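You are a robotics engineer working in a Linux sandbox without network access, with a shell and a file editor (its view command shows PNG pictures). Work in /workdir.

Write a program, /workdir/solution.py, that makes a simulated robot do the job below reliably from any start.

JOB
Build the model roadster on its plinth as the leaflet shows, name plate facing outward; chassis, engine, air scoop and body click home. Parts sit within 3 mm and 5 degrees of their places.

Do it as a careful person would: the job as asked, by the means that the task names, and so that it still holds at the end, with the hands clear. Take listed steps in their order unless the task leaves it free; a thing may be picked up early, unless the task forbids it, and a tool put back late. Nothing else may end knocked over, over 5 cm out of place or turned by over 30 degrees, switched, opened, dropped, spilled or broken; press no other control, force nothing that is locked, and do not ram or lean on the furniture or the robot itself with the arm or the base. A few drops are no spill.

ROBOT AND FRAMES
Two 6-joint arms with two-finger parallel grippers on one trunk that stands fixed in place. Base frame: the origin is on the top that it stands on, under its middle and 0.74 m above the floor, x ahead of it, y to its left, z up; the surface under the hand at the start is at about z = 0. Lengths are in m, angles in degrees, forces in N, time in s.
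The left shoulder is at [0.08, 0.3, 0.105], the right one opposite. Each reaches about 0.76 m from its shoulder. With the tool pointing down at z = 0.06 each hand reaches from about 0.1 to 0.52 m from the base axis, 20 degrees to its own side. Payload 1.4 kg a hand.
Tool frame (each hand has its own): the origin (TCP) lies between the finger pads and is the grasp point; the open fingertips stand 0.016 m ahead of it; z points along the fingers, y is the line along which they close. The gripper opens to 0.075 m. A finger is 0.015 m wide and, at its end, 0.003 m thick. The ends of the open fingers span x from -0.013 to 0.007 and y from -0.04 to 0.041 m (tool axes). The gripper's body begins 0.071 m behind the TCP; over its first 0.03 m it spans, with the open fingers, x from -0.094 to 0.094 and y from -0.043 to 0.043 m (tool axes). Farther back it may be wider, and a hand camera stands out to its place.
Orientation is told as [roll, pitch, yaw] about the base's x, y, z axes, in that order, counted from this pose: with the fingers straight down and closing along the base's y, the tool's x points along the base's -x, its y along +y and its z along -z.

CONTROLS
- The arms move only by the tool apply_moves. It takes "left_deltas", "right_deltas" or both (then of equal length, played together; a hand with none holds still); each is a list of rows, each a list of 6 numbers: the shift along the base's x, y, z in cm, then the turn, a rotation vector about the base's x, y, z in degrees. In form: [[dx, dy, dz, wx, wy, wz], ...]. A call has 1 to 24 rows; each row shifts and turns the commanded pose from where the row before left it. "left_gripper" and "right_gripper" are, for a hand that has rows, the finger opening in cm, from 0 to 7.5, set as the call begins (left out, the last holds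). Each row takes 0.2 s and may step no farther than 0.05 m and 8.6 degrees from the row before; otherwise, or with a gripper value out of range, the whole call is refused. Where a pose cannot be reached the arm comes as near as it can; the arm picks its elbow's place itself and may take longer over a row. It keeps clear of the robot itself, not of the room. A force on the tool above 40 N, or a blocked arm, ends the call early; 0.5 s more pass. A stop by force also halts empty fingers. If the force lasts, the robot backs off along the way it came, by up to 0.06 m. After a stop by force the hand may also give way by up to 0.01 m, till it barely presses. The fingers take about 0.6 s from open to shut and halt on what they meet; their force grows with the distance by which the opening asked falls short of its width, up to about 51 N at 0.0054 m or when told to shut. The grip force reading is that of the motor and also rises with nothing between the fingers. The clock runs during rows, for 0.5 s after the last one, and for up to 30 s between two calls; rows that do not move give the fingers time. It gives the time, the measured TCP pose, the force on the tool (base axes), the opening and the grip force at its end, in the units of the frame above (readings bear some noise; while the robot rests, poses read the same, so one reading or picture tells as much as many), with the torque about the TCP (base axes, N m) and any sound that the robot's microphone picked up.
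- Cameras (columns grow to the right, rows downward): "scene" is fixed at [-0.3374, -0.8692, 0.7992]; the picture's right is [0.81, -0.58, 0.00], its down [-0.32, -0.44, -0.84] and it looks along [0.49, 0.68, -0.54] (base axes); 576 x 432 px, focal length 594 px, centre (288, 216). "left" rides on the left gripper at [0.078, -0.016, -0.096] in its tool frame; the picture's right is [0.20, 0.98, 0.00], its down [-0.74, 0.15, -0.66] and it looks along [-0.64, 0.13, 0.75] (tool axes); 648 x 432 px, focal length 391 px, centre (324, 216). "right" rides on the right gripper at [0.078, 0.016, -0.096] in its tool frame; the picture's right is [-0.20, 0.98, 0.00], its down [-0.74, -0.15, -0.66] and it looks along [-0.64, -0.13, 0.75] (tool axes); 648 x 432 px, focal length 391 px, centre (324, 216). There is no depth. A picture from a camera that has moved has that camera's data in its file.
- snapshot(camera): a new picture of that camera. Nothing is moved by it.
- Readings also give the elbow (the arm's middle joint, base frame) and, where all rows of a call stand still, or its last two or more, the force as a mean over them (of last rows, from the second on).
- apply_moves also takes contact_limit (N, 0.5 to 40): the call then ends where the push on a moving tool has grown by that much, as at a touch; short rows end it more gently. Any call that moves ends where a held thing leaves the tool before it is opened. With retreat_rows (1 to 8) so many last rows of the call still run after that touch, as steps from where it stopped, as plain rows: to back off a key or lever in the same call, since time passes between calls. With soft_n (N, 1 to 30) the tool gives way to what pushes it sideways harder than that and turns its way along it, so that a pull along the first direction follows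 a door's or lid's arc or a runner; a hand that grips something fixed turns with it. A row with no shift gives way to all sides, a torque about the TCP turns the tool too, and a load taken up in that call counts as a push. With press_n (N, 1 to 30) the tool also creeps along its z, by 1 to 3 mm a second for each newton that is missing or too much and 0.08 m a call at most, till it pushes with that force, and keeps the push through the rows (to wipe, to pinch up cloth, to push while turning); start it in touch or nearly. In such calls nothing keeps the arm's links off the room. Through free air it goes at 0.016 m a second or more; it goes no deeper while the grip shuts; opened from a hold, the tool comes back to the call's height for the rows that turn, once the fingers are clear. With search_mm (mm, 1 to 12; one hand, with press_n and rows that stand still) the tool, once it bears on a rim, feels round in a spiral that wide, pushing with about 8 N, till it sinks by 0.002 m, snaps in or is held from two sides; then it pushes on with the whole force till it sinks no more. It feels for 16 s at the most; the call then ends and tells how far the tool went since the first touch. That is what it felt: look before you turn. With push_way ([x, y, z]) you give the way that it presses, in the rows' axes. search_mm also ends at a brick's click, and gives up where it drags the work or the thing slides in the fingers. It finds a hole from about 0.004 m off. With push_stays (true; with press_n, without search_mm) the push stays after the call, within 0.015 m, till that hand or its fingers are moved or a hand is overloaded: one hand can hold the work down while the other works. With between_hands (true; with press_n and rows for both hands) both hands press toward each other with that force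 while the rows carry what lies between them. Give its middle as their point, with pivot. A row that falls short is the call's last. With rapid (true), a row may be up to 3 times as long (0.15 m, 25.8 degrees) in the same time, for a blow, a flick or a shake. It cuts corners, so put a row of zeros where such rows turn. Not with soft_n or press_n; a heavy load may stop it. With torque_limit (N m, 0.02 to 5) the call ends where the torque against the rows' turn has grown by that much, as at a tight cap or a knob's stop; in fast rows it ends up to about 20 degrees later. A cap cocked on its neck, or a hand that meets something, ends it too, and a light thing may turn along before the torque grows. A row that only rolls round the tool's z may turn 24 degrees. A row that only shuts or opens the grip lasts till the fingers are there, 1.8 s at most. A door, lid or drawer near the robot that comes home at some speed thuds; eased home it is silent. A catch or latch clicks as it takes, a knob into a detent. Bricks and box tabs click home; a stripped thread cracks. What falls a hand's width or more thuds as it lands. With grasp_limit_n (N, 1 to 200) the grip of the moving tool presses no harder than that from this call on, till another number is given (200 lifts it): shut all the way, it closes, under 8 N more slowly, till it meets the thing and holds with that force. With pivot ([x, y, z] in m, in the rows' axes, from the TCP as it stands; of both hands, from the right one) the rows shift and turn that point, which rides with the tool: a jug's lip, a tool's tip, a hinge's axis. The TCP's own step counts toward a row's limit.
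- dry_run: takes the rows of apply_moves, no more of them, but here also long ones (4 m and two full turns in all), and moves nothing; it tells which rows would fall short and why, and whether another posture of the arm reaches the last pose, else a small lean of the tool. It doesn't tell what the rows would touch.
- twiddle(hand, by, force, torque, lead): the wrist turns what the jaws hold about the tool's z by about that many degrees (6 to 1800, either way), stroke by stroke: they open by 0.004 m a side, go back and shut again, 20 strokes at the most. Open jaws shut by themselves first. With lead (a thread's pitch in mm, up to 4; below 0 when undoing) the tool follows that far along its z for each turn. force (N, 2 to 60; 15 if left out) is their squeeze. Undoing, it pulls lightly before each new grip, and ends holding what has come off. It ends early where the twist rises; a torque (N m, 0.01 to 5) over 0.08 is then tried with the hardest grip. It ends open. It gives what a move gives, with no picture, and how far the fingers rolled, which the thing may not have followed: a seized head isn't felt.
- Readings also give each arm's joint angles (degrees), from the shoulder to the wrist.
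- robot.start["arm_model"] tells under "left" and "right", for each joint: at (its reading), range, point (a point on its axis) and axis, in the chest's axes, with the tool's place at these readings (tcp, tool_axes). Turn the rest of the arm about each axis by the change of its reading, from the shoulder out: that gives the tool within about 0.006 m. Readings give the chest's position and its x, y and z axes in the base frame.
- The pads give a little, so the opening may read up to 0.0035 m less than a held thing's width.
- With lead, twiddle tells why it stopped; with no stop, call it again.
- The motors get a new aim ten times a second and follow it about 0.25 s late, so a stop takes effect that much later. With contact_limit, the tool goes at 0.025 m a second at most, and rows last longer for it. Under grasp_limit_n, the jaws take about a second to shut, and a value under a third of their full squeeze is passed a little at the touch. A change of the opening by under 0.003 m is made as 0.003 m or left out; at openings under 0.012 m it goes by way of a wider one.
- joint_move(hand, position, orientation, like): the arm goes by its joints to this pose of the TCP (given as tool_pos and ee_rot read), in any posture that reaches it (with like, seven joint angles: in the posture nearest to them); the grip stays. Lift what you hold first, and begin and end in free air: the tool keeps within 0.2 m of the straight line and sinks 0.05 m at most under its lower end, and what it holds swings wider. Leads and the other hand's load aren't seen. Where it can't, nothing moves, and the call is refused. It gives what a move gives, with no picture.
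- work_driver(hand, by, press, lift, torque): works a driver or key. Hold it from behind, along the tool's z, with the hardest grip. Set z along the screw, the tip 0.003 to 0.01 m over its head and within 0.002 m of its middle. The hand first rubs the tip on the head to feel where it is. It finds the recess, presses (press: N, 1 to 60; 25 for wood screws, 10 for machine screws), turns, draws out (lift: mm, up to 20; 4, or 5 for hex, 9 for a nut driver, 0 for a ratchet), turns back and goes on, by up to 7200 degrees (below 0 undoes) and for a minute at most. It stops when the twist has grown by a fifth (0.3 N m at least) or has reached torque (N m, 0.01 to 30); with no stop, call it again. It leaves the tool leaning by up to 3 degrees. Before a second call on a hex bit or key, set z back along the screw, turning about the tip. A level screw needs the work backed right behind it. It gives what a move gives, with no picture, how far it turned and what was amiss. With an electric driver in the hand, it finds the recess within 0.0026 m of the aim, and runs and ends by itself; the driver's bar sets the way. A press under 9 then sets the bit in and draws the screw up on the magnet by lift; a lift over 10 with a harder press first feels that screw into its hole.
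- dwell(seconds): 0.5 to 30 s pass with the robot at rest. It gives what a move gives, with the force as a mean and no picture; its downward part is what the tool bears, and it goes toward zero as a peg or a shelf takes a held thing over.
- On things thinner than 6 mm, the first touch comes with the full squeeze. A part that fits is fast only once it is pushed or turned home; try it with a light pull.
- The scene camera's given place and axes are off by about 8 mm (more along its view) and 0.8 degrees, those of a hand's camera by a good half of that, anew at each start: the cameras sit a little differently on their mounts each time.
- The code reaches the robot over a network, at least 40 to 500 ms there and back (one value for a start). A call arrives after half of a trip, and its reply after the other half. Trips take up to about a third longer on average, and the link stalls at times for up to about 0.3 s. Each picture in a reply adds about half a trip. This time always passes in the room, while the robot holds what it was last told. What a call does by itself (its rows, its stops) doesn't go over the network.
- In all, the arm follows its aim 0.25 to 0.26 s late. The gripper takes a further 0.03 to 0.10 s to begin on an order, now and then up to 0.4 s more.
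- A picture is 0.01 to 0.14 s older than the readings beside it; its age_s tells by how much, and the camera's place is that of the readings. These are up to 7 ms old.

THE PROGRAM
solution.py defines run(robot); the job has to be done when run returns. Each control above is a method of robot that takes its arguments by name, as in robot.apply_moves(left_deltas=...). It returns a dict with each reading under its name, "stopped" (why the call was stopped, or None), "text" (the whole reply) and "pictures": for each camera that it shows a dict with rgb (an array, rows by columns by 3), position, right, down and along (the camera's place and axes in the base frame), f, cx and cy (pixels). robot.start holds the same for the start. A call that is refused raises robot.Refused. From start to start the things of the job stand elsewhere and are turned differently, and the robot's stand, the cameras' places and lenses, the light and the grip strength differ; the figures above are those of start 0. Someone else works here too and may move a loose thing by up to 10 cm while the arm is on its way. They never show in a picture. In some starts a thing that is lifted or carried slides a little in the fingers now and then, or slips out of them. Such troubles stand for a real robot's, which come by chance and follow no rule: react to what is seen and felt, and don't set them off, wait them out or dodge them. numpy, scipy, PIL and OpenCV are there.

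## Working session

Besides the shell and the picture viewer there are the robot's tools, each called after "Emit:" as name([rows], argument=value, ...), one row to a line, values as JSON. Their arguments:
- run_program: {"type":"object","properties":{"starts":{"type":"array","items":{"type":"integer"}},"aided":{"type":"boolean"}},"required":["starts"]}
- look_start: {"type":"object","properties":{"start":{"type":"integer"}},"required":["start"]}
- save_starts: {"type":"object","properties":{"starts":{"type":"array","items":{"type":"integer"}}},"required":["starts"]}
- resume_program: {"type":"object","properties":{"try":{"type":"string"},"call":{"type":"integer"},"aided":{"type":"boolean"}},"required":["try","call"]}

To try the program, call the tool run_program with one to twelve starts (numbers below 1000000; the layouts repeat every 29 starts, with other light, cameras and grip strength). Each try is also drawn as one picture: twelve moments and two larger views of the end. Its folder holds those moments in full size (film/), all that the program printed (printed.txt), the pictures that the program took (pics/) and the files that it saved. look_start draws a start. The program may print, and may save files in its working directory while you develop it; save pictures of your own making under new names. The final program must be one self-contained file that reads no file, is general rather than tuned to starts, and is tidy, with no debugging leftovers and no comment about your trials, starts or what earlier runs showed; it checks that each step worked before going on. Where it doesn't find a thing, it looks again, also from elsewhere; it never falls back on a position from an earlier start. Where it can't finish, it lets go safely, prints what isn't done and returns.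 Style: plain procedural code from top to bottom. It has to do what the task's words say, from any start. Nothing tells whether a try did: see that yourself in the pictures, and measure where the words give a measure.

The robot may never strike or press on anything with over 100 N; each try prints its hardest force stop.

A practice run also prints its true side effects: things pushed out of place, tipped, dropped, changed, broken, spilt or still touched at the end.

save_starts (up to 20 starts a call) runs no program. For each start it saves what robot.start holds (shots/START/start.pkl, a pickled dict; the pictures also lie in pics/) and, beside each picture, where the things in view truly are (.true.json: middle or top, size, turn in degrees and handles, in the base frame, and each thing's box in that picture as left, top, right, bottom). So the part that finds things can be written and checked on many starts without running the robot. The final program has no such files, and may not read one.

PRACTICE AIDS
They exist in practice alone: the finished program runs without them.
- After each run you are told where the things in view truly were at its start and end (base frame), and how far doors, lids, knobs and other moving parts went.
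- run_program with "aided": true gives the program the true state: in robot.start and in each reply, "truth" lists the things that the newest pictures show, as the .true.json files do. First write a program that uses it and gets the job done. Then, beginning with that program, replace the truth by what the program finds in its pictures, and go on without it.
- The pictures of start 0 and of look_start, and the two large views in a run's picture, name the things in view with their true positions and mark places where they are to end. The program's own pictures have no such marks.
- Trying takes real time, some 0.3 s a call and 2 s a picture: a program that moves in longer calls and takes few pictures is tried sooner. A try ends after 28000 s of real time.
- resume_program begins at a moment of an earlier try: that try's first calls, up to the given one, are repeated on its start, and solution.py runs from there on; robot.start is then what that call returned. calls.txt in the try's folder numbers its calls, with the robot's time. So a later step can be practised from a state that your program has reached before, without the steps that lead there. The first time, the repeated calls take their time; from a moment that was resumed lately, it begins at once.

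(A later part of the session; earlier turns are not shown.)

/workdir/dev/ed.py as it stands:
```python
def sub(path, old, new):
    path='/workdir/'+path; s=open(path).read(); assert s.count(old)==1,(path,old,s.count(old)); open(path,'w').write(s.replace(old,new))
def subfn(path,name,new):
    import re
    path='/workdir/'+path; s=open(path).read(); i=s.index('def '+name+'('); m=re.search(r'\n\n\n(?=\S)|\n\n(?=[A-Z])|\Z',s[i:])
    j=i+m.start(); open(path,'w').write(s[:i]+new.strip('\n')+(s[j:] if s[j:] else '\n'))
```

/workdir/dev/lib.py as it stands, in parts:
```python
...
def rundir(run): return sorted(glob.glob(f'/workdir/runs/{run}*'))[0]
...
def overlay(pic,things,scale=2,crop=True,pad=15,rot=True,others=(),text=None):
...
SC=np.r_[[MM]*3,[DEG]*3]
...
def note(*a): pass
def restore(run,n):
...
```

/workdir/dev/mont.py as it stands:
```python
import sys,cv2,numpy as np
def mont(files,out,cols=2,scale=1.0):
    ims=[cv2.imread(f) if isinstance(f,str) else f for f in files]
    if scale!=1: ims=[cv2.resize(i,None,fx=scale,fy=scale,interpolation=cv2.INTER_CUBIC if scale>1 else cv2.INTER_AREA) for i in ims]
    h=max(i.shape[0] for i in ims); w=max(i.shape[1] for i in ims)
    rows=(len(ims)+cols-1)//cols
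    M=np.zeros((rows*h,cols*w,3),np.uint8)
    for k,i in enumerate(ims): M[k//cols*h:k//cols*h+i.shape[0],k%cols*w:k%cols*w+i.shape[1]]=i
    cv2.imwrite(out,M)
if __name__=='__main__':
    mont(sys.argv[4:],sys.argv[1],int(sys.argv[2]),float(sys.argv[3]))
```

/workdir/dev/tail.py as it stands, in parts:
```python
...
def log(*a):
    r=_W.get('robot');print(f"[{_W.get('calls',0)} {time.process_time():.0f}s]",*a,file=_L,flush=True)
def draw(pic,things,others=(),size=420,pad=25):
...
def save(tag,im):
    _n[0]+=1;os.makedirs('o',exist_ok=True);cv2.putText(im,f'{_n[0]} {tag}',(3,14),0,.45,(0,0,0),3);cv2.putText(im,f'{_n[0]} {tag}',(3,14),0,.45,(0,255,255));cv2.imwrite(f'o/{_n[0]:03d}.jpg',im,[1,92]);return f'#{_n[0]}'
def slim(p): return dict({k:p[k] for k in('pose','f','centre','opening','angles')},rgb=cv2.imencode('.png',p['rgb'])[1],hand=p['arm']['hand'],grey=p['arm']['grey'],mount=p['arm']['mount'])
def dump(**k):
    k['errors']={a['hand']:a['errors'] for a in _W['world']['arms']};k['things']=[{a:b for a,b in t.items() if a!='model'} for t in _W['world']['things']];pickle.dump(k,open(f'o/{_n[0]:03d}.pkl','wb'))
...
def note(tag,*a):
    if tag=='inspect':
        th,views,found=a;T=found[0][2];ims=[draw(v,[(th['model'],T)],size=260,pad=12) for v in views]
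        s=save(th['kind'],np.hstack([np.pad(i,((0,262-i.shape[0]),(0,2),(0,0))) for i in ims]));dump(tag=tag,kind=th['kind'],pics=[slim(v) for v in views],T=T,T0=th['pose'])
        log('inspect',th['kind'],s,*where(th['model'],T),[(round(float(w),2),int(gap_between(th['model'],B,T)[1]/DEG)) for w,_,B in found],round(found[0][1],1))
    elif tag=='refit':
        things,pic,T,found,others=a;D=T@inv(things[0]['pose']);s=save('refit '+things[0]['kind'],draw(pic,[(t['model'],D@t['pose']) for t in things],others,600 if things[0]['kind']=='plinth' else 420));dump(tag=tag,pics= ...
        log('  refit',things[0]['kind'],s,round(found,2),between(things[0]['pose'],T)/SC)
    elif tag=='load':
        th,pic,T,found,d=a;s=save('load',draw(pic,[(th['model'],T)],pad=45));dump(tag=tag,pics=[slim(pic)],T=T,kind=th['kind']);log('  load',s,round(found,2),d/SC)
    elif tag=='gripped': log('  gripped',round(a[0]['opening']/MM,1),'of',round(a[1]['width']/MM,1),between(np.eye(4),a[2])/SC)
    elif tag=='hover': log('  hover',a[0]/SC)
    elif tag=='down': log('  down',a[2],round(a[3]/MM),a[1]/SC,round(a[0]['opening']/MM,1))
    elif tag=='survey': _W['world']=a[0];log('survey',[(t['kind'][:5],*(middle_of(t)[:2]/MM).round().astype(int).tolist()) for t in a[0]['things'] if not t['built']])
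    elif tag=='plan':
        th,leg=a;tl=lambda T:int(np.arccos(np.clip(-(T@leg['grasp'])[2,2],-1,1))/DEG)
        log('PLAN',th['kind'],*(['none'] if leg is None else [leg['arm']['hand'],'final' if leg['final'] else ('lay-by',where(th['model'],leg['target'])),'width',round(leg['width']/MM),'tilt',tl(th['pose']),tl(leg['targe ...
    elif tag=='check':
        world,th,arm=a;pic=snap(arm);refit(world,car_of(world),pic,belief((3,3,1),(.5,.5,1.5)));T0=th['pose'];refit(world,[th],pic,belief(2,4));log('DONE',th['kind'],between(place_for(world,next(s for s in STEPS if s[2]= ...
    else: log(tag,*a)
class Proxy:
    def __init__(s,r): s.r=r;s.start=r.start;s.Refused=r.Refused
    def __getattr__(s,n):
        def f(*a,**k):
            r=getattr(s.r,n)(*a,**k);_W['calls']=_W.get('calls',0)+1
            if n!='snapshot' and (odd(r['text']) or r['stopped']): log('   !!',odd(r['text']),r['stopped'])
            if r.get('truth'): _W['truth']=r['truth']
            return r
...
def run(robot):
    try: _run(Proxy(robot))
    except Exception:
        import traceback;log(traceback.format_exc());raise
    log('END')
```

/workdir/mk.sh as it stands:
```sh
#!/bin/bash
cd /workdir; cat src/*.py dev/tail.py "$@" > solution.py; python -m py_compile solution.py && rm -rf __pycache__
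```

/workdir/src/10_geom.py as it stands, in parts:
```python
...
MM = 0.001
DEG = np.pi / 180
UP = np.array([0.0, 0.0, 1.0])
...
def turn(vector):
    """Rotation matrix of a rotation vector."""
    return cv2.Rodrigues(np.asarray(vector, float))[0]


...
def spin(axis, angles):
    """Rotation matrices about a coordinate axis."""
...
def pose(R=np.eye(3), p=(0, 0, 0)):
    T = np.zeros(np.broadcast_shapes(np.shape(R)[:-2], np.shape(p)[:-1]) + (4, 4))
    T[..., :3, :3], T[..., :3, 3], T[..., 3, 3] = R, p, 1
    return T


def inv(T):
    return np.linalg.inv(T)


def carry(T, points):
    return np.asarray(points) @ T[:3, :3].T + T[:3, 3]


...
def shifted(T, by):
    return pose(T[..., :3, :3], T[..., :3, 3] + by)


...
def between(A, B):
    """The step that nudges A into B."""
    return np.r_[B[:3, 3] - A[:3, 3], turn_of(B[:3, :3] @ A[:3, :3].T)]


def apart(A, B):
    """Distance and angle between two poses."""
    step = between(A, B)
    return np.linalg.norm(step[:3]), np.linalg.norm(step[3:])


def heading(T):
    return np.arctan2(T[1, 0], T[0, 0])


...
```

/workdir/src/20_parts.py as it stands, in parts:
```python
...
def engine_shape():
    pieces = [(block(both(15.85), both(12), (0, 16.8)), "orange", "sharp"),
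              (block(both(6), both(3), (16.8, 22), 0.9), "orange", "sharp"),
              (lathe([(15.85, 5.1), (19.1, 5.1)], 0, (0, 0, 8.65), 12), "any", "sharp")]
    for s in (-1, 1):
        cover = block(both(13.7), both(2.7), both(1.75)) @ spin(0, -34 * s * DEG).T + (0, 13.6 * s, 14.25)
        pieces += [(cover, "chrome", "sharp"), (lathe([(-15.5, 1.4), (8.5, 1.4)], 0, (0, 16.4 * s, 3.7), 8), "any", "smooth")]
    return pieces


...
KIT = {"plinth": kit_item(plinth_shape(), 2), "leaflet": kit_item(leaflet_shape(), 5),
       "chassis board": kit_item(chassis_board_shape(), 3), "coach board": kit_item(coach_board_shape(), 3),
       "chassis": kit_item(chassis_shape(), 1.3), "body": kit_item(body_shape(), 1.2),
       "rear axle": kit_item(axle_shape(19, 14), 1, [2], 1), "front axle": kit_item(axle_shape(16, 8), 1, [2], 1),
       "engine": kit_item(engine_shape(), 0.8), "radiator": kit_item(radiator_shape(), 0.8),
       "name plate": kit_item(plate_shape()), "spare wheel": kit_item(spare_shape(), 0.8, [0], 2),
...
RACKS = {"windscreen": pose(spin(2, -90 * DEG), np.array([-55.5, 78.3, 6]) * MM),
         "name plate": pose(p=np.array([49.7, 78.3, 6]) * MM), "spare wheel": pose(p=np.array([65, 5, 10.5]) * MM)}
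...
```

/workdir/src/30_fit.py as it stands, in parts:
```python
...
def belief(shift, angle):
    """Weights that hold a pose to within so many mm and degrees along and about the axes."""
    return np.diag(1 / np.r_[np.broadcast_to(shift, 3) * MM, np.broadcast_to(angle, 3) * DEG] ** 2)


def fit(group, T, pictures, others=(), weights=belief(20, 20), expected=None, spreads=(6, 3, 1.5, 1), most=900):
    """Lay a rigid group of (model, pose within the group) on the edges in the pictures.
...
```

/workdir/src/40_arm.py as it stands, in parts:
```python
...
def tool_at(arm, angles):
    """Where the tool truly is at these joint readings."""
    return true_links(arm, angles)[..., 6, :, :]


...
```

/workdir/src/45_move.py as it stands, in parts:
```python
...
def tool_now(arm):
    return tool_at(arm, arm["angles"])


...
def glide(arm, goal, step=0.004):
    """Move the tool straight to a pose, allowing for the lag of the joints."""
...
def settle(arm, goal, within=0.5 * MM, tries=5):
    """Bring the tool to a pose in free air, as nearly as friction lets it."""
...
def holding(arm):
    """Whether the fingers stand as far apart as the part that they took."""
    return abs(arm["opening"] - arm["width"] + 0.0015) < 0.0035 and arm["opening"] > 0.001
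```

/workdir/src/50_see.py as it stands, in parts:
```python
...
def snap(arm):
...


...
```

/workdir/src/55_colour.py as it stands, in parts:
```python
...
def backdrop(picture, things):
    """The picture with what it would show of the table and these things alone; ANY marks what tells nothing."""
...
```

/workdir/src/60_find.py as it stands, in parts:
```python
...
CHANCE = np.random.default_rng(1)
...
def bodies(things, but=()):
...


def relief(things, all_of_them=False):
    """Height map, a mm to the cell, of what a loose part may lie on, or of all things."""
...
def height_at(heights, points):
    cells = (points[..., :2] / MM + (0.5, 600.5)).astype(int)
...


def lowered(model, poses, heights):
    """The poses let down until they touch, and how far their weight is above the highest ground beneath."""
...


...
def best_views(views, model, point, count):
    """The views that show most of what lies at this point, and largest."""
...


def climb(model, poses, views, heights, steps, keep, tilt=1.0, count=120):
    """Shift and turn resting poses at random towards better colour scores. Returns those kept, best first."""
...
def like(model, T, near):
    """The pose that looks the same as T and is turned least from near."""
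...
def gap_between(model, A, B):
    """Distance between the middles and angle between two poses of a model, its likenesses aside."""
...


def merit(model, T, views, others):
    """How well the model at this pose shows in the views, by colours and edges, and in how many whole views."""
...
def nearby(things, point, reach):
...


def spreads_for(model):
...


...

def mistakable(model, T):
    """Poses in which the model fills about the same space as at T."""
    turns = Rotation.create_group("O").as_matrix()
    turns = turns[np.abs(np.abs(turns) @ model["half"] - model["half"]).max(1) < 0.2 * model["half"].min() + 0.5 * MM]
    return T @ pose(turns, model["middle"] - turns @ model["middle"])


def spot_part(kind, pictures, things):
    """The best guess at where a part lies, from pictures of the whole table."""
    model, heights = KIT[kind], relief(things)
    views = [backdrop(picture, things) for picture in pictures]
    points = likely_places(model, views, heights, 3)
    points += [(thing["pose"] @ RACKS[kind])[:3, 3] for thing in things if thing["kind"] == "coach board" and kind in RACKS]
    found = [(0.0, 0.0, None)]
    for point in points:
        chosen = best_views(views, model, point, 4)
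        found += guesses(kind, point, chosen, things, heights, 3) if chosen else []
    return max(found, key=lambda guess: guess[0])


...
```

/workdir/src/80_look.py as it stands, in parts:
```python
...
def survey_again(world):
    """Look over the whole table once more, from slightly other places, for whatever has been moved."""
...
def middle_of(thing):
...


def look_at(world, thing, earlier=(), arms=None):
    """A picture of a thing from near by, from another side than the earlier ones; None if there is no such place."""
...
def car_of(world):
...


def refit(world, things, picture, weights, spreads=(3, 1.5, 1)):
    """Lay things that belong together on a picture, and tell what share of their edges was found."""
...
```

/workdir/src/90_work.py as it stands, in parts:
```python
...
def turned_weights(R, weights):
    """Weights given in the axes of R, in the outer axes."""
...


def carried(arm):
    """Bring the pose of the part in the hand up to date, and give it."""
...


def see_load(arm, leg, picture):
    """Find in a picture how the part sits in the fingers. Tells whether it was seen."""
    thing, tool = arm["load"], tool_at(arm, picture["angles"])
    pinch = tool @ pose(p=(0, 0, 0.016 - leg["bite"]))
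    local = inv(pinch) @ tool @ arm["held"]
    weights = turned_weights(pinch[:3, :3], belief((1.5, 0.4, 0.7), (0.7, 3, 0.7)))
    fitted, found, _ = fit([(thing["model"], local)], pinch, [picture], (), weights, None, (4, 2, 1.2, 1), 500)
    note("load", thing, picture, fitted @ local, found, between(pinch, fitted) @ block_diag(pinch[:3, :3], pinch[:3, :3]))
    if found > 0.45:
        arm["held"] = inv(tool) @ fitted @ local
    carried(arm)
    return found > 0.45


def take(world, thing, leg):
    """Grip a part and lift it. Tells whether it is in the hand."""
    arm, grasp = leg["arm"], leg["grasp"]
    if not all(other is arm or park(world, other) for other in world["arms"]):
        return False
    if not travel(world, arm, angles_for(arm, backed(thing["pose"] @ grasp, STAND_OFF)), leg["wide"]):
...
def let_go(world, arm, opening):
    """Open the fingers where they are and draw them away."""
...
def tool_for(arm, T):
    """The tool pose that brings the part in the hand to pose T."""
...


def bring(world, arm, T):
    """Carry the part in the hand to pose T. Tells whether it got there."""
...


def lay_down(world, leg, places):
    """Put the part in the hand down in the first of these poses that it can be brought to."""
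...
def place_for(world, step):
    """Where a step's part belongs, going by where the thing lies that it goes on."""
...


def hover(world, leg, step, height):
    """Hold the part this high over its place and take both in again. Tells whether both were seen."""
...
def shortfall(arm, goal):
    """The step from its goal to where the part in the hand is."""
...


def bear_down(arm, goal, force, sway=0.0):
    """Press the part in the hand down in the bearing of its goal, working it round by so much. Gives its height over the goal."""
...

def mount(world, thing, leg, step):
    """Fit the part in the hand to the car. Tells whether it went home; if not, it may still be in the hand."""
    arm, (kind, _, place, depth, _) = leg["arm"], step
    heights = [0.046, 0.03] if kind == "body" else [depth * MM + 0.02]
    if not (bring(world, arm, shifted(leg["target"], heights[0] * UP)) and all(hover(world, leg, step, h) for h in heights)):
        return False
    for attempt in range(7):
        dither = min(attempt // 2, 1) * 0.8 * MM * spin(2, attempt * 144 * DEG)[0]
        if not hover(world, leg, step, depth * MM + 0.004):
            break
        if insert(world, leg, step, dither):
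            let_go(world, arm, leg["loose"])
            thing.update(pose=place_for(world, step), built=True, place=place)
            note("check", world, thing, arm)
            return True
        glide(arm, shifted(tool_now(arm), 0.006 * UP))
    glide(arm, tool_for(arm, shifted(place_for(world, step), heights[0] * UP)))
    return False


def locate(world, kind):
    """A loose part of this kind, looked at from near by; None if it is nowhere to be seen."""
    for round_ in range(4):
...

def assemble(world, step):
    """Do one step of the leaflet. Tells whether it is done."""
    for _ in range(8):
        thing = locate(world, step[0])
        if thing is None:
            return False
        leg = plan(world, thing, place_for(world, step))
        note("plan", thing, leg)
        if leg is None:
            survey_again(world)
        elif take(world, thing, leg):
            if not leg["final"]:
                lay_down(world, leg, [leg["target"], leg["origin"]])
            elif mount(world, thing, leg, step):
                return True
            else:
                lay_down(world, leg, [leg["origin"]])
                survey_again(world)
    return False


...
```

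View /tmp/m.png

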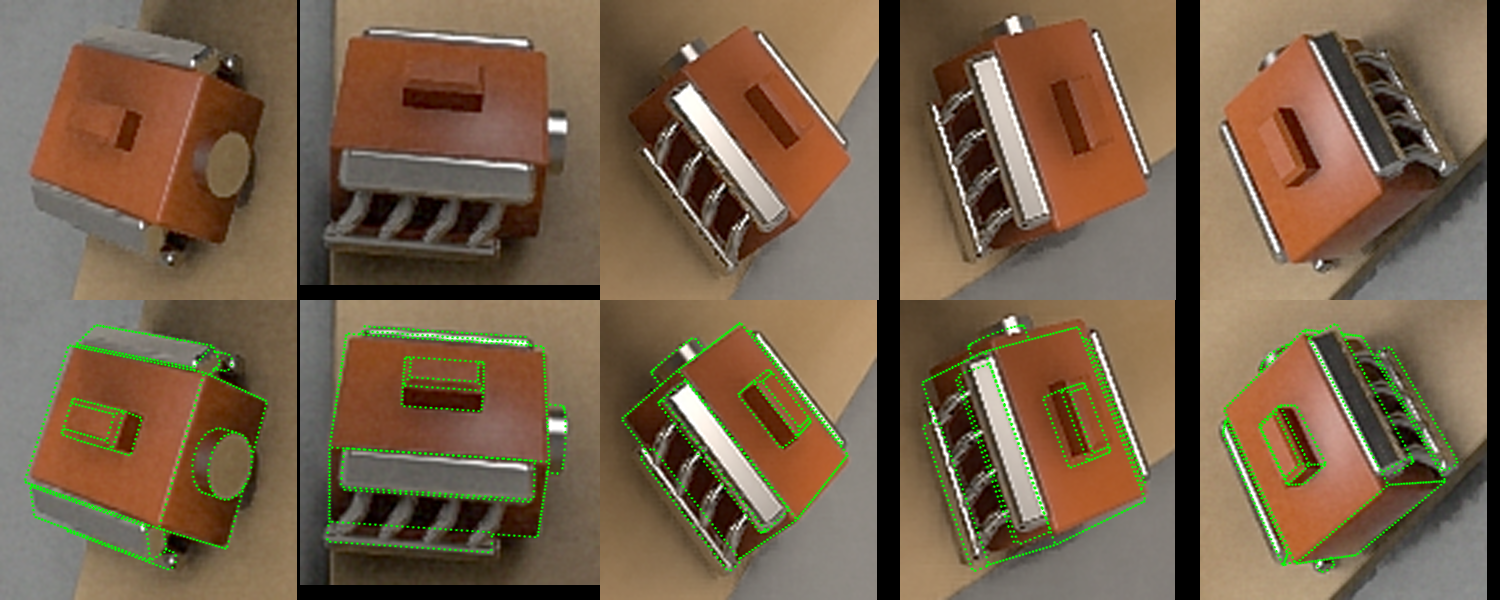

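```bash
cd /workdir/dev; python - <<'EOF'
from ed import *
sub('src/20_parts.py','''(0, 0, 8.65), 12), "any", "sharp")]''','''(0, 0, 8.65), 12), "chrome", "sharp")]''')
subfn('src/60_find.py','guesses','''
def scenery(things, point, reach):
    """What a part near this point may lie on, and what may hide it."""
    return {"heights": relief(things), "clutter": relief(things, True),
            "others": nearby(bodies([thing for thing in things if "board" not in thing["kind"]]), point, reach + 0.03)}


def laid_flat(model, T, scene):
    """The pose squared to the ground, if it is nearly so and the ground is level there; else None."""
    T = like(model, T, pose(spin(2, heading(T @ pose(spin(2, 90 * DEG))) - 90 * DEG))) if model["round"] == 1 else T
    axis = np.abs(T[2, :3]).argmax()
    R = turn(np.cross(T[:3, axis] * np.sign(T[2, axis]), UP)) @ T[:3, :3]
    flat = lowered(model, pose(R, carry(T, model["middle"]) - R @ model["middle"]), scene["heights"])[0]
    feet = carry(flat, model["feet"])[:, None] + spin(2, np.arange(4) * 90 * DEG)[:, 0] * 0.002
    level = np.ptp(height_at(scene["clutter"], feet)) < 0.5 * MM
    return flat if level and apart(flat, T)[1] < 9 * DEG and abs(flat[2, 3] - T[2, 3]) < 0.005 else None


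def judged(model, poses, views, scene, count, racked=False):
    """The first few distinct poses laid on the views, as (merit, whole views, pose), best first."""
    found, begun = [], []
    for T in poses:
        if len(found) < count and all(d > 4 * MM or a > 20 * DEG for d, a in (gap_between(model, T, B) for B in begun)):
            begun.append(T)
            flat = laid_flat(model, T, scene)
            weights = belief((3, 3, 0.7), 1 if racked else (2.5, 2.5, 8) if flat is None else (0.2, 0.2, 8))
            T = fit([(model, np.eye(4))], T if flat is None else flat, views, scene["others"], weights, None, spreads_for(model), 200)[0]
            worth, shown = merit(model, T, views, scene["others"])
            found.append((worth + 0.03 * (T[2, 2] > 0.9) + 0.1 * racked, shown, T))
    return sorted(found, key=lambda guess: -guess[0])


def racks_of(kind, things):
    return [thing["pose"] @ RACKS[kind] for thing in things if thing["kind"] == "coach board" and kind in RACKS]


def guesses(kind, point, views, things, scene, count, known=()):
    """Poses of a part that may lie at this point, as (merit, whole views, pose), best first."""
    model = KIT[kind]
    turns = (spin(2, np.arange(16) * 22.5 * DEG)[:, None] @ model["rests"]).reshape(-1, 3, 3)
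    turns = np.vstack([turns, np.tile(spin(2, np.arange(16) * 22.5 * DEG), (2, 1, 1))])
    anchors = (model["spot"][CHANCE.integers(len(model["spot"]), size=len(turns))] + model["middle"]) / 2
    poses = pose(turns, point - (turns @ anchors[..., None])[..., 0])
    poses = climb(model, poses, views, scene["heights"], np.geomspace(0.3 * model["radius"], 0.6 * MM, 9), 24)
    racks = [T for T in racks_of(kind, things) if np.linalg.norm(T[:3, 3] - point) < 0.04]
    found = judged(model, racks, views, scene, 1, True) + judged(model, [*known, *poses], views, scene, count)
    return sorted(found, key=lambda guess: -guess[0])
''')
sub('src/60_find.py','''    points += [(thing["pose"] @ RACKS[kind])[:3, 3] for thing in things if thing["kind"] == "coach board" and kind in RACKS]
    found = [(0.0, 0.0, None)]
    for point in points:
        chosen = best_views(views, model, point, 4)
        found += guesses(kind, point, chosen, things, heights, 3) if chosen else []''','''    found = [(0.0, 0.0, None)]
    for point in points + [T[:3, 3] for T in racks_of(kind, things)]:
        chosen = best_views(views, model, point, 4)
        found += guesses(kind, point, chosen, things, scenery(things, point, model["radius"]), 3) if chosen else []''')
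subfn('src/80_look.py','inspect','''
def examine(thing, pictures, others):
    """The poses in which a part may lie, going by pictures from near by, as (merit, whole views, pose), best first."""
    model, point = thing["model"], middle_of(thing)
    views, scene = [backdrop(picture, others) for picture in pictures], scenery(others, point, model["radius"])
    found = guesses(thing["kind"], point, views, others, scene, 4, [thing["pose"]])
    T = found[0][2]
    for _ in range(2):
        for view in views:
            seen = fit([(model, np.eye(4))], T, [view], scene["others"], belief(1, 0.05), None, (3, 1.5), 200)[0]
            view["pose"] = shifted(view["pose"], T[:3, 3] - seen[:3, 3])
        T = judged(model, [T], views, scene, 1)[0][2]
    found = judged(model, [T, *mistakable(model, T), *[guess[2] for guess in found]], views, scene, 12)
    note("inspect", thing, views, found, pictures)
    return found


def inspect(world, thing):
    """Look at a loose part from several sides until it is clear how it lies. Tells whether it is there."""
    pictures = []
    for count in (3, 5):
        while len(pictures) < count and (picture := look_at(world, thing, pictures)):
            pictures.append(picture)
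        found = examine(thing, pictures, [other for other in world["things"] if other is not thing]) if pictures else []
        if not found or found[0][0] < 0.25:
            return False
        worth, _, thing["pose"] = found[0]
        if all(guess[0] < worth - 0.08 for guess in found if gap_between(thing["model"], guess[2], thing["pose"])[1] > 30 * DEG):
            break
    return True
''')
sub('dev/tail.py','th,views,found=a;','th,views,found,raw=a;')
sub('dev/tail.py','pics=[slim(v) for v in views]','pics=[slim(v) for v in raw]')
sub('dev/tail.py',"for w,_,B in found]","for w,_,B in found[:4]]")
subfn('src/90_work.py','see_load','''
def see_load(arm, leg, picture):
    """Find in a picture how the part sits in the fingers, where it may have slid or turned. Tells whether it was seen."""
    thing, tool = arm["load"], tool_at(arm, picture["angles"])
    pinch = tool @ pose(p=(0, 0, 0.016 - leg["bite"]))
    group = [(thing["model"], inv(pinch) @ tool @ arm["held"])]
    weights = turned_weights(pinch[:3, :3], belief((1.5, 0.4, 0.7), (0.7, 3, 0.7)))
    fits = []
    for x, z, tilt in ((0, 0, 0), (-2.5, 0, 0), (2.5, 0, 0), (0, 2.5, 0), (0, 0, -9), (0, 0, 9)):
        T, found, _ = fit(group, pinch @ pose(spin(1, tilt * DEG), (x * MM, 0, z * MM)), [picture], (), weights, None, (3, 1.5, 1), 400)
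        shift, angle = apart(T, pinch)
        fits.append((found - 0.02 * shift / MM - 0.006 * angle / DEG, found, T))
    _, found, T = max(fits, key=lambda option: option[0])
    note("load", thing, picture, T @ group[0][1], found, between(pinch, T) @ block_diag(pinch[:3, :3], pinch[:3, :3]))
    if found > 0.45:
        arm["held"] = inv(tool) @ T @ group[0][1]
    carried(arm)
    return found > 0.45
''')
EOF
cat > s2.py <<'EOF'
from lib import *
import time,re
def redo(r,n,show=False):
    d,w,pics=restore(r,n);c=[t for t in w['things'] if t['kind']==d['kind'] and not t['built']];th=min(c,key=lambda t:apart(t['pose'],d['T0'])[0]);others=[t for t in w['things'] if t is not th];m=th['model']
    t=time.time();f=examine(th,pics,others);T=f[0][2]
    riv=[(round(float(a),2),int(gap_between(m,B,T)[1]/DEG)) for a,_,B in f if gap_between(m,B,T)[1]>30*DEG][:2]
    print(r,n,d['kind'][:9],len(pics),(carry(T,m['middle'])/MM).round(),round(heading(T)/DEG),T[2,:3].round(2),round(float(f[0][0]),2),riv,f'{time.time()-t:.1f}s')
    return [overlay(p,[(m,T)],230,pad=10) for p in pics] if show else []
if __name__=='__main__':
  for r in sys.argv[2:]:
    for l in open(rundir(r)+'/log.txt'):
        mm=re.search(r'inspect ('+sys.argv[1]+r')[a-z ]* #(\d+)',l)
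        if mm and int(mm[2])<90: redo(r,int(mm[2]))
EOF
python s2.py "air|engine|radi|seat|rear|front|chassis" 015 016_start0
```

```text
015 1 rear axle 3 [270. 204.  26.] -102 [ 0.15 -0.    0.99] 1.58 [(0.16, 56)] 0.5s
015 10 front axl 3 [403. 368.  22.] 114 [-0.14 -0.    0.99] 1.55 [] 0.4s
015 19 chassis 3 [239. 348.  21.] 58 [0.01 0.   1.  ] 2.37 [(1.33, 179), (1.0, 179)] 0.6s
015 28 engine 3 [434. 232.  18.] 173 [ 0.01 -0.01  1.  ] 2.09 [(1.47, 179), (1.15, 175)] 0.6s
015 29 engine 5 [434. 232.  18.] 173 [ 0.   -0.01  1.  ] 2.28 [(1.56, 179), (0.92, 174)] 0.9s
015 38 radiator 3 [414. 143.  15.] -93 [ 0. -0.  1.] 1.12 [(0.99, 179), (0.67, 179)] 0.4s
015 47 air scoop 3 [394. 286.  14.] -133 [-0.  0.  1.] 0.97 [(0.85, 89), (0.79, 178)] 0.5s
015 48 air scoop 5 [394. 286.  14.] -133 [-0.  0.  1.] 1.21 [(0.99, 89), (0.96, 179)] 0.7s
015 57 seat 3 [ 363. -252.   23.] 97 [ 0. -0.  1.] 1.42 [(0.57, 179), (0.56, 179)] 0.4s
015 66 seat 3 [403.  31.  16.] -83 [ 0. -0.  1.] -1.14 [(-1.15, 176), (-1.18, 115)] 0.5s
016_start0 1 rear axle 3 [270. 205.  26.] 78 [0.03 0.   1.  ] 1.59 [] 0.5s
016_start0 10 front axl 3 [404. 368.  23.] -66 [-0.02  0.    1.  ] 1.51 [] 0.4s
016_start0 19 chassis 3 [239. 348.  20.] 58 [0.01 0.   1.  ] 2.35 [(1.34, 179), (0.99, 179)] 0.6s
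016_start0 28 engine 3 [434. 232.  17.] 173 [ 0.01 -0.01  1.  ] 2.11 [(2.02, 179), (1.49, 179)] 0.6s
016_start0 29 engine 5 [434. 232.  18.] 173 [ 0.01 -0.01  1.  ] 2.27 [(1.54, 179), (1.02, 163)] 0.9s
016_start0 38 radiator 3 [414. 143.  16.] -93 [ 0. -0.  1.] 1.22 [(1.06, 179), (0.7, 179)] 0.4s
016_start0 47 air scoop 3 [393. 287.  14.] -132 [-0.  0.  1.] 0.98 [(0.85, 90), (0.78, 90)] 0.5s
016_start0 48 air scoop 5 [394. 286.  14.] -133 [-0.  0.  1.] 1.2 [(0.99, 89), (0.96, 90)] 0.7s
016_start0 69 seat 3 [ 363. -252.   22.] 97 [ 0. -0.  1.] 1.4 [(0.93, 177), (0.58, 178)] 0.4s
016_start0 78 seat 3 [402.  32.  16.] -85 [0. 0. 1.] 1.45 [(0.65, 41), (0.58, 178)] 0.4s
```

```bash
cd /workdir/dev; python - <<'EOF'
from ed import *
subfn('src/60_find.py','mistakable','''
def mistakable(model, T):
    """Poses in which the model's main piece fills about the same space as at T."""
    turns, low, high = Rotation.create_group("O").as_matrix(), model["solids"][0].min(0), model["solids"][0].max(0)
    turns = turns[np.abs(np.abs(turns) @ model["half"] - model["half"]).max(1) < 0.2 * model["half"].min() + 0.5 * MM]
    return T @ pose(turns, (low + high) / 2 - turns @ (low + high) / 2)
''')
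sub('src/60_find.py','all(d > 4 * MM or a > 20 * DEG','all(d > 3 * MM or a > 15 * DEG')
EOF
python s2.py "engine|radi" 015 016_start0
cat > s4.py <<'EOF'
from lib import *
ims=[]
for n in (50,51,53,59,65):
    d,w,pics=restore('016_start0',n);p=pics[0];arm=p['arm'];m=KIT['air scoop']
    tool=p['pose']@inv(p['mount']);T=d['T']
    arm['load']=dict(model=m,kind='air scoop');arm['angles']=p['angles']
    held=inv(tool)@T
    if n==50: held0=pose(p=(-.9*MM,0,0))@held
    arm['held']=held0.copy()
    ta=tool_at(arm,p['angles']);p['pose']=ta@p['mount']
    def note(tag,*a): print(n,round(a[3],2),(a[4]/SC).round(1))
    import lib;lib.note=note
    see_load(arm,dict(bite=.004),p);ims.append(overlay(p,[(m,arm['load']['pose'])],300,pad=30))
mont(ims,'/tmp/m.png',5)
EOF
python s4.py
```

```text
015 28 engine 3 [434. 232.  18.] 173 [ 0.01 -0.01  1.  ] 2.09 [(2.0, 179), (1.36, 172)] 0.6s
015 29 engine 5 [434. 232.  18.] 173 [ 0.   -0.01  1.  ] 2.28 [(2.17, 179), (1.41, 179)] 1.0s
015 38 radiator 3 [414. 143.  15.] -93 [ 0. -0.  1.] 1.12 [(0.99, 179), (0.69, 179)] 0.4s
016_start0 28 engine 3 [434. 232.  17.] 173 [ 0.01 -0.01  1.  ] 2.11 [(2.02, 179), (1.27, 179)] 0.5s
016_start0 29 engine 5 [434. 232.  18.] 173 [ 0.01 -0.01  1.  ] 2.27 [(2.14, 179), (1.48, 170)] 0.9s
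016_start0 38 radiator 3 [414. 143.  16.] -93 [ 0. -0.  1.] 1.22 [(1.06, 179), (0.93, 177)] 0.4s
50 0.62 [-3.3  0.   0.2  0.   2.9 -0.1]
51 0.85 [-2.9  0.  -0.   0.   0.3 -0.1]
53 0.77 [-3.   0.   0.1  0.   0.5 -0. ]
59 0.74 [-2.9  0.   0.   0.   0.7 -0.1]
65 0.76 [-2.7  0.  -0.2  0.   0.9 -0.1]
```

View /tmp/m.png

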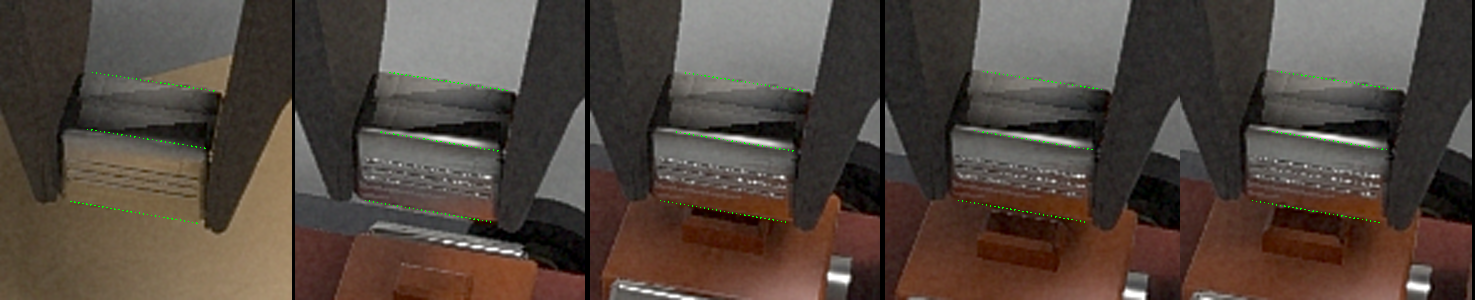

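```bash
cd /workdir/dev; python - <<'EOF'
from ed import *
subfn('src/90_work.py','insert','''
def insert(world, leg, step, attempt):
    """Lower the part in the hand into its place and push it home. Tells whether it went home."""
    arm, (_, _, _, depth, clicks) = leg["arm"], step
    goal, deep, snaps = place_for(world, step), np.clip(0.55 * depth, 2.4, 3.2) * MM, arm["snaps"]
    dither = (attempt > 1) * MM * spin(2, attempt * 144 * DEG)[0]
    settle(arm, tool_for(arm, shifted(goal, (depth * MM + 0.002) * UP + dither)), 0.4 * MM)
    note("hover", shortfall(arm, goal))
    glide(arm, tool_for(arm, shifted(goal, dither)), 0.002)
    note("down", arm, shortfall(arm, goal), 0, 0)
    high = bear_down(arm, goal, 3)
    for force, sway in ((3, 0.004), (2, 0.007), (7, 0.004)):
        if holding(arm) and high > deep and arm["snaps"] == snaps:
            high = bear_down(arm, goal, force, sway)
    if clicks:
        for force in (7, 12, 17, 22, 27, 33):
            if holding(arm) and arm["snaps"] == snaps and (high < deep or attempt > 1 and force < 20):
                high = bear_down(arm, goal, force)
    elif holding(arm) and high < deep:
        bear_down(arm, goal, 6)
    high = bear_down(arm, goal, 1)
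    return arm["snaps"] > snaps if clicks else high < deep


def in_place(world, thing, step, picture):
    """Whether a part sits in its place, going by this picture and in doubt by two more."""
    model, plinth, views = thing["model"], world["plinth"], []
    while picture:
        refit(world, car_of(world), picture, belief((3, 3, 1), (0.5, 0.5, 1.5)))
        views.append((picture, inv(plinth["pose"]) @ picture["pose"]))
        goal, pictures = place_for(world, step), [dict(view, pose=plinth["pose"] @ L) for view, L in views]
        fits = [fit([(model, np.eye(4))], shifted(goal, high * MM * UP), pictures, bodies(car_of(world)), belief(2, 4), None, (3, 1.5, 1), 300)
                for high in (0, step[3] - 1)]
        thing["pose"], found, _ = fits[int(fits[1][1] > fits[0][1] + 0.03)]
        off, angle = gap_between(model, thing["pose"], goal)
        note("check", world, thing, pictures, goal, [f[1] for f in fits])
        if found > 0.5 and off < 2.3 * MM and angle < 4.5 * DEG:
            return True
        picture = len(views) < 3 and look_at(world, thing, pictures)
    return False
''')
subfn('src/90_work.py','mount','''
def mount(world, thing, leg, step):
    """Fit the part in the hand to the car. Tells whether it sits in its place."""
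    arm, (kind, _, place, depth, clicks) = leg["arm"], step
    heights = [0.046, 0.03] if kind == "body" else [depth * MM + 0.02]
    if bring(world, arm, shifted(leg["target"], heights[0] * UP)) and all(hover(world, leg, step, h) for h in heights):
        for attempt in range(7):
            if not hover(world, leg, step, depth * MM + 0.004):
                break
            if insert(world, leg, step, attempt):
                let_go(world, arm, leg["loose"])
                if not (clicks or in_place(world, thing, step, snap(arm))):
                    return False
                thing.update(pose=place_for(world, step), built=True, place=place)
                note("DONE", kind)
                return True
            glide(arm, shifted(tool_now(arm), 0.006 * UP))
        glide(arm, tool_for(arm, shifted(place_for(world, step), heights[0] * UP)))
    lay_down(world, leg, [leg["origin"]])
    survey_again(world)
    return False
''')
sub('src/90_work.py','''            else:
                lay_down(world, leg, [leg["origin"]])
                survey_again(world)
''','')
s=open('tail.py').read()
i=s.index("    elif tag=='check':");j=s.index("    else: log(tag,*a)")
s=s[:i]+'''    elif tag=='check':
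        world,th,pics,goal,fs=a;s=save('check',draw(pics[-1],[(th['model'],th['pose'])],bodies(car_of(world))));dump(tag=tag,pics=[slim(p) for p in pics],T=th['pose'],kind=th['kind'],goal=goal)
        log('  check',s,np.round(fs,2).tolist(),between(goal,like(th['model'],th['pose'],goal))/SC)
'''+s[j:]
s=s.replace("            if n!='snapshot' and","            _W['pics']=_W.get('pics',0)+(n=='snapshot')\n            if _W['pics']>230: raise StopIteration\n            if n!='snapshot' and")
s=s.replace("    except Exception:","    except StopIteration: log('CAPPED')\n    except Exception:")
s=s.replace("    log('END')","    log('END',_W['pics']);cv2.imwrite('end.jpg',robot.snapshot(camera='scene')['pictures']['scene']['rgb'][:,:,::-1])")
open('tail.py','w').write(s)
sub('src/90_work.py','''def assemble(world, step):
    """Do one step of the leaflet. Tells whether it is done."""
    for _ in range(8):''','''def assemble(world, step):
    """Do one step of the leaflet. Tells whether it is done."""
    for _ in range(7):''')
EOF
cd ..; ./mk.sh
```

```text
(no output)
```

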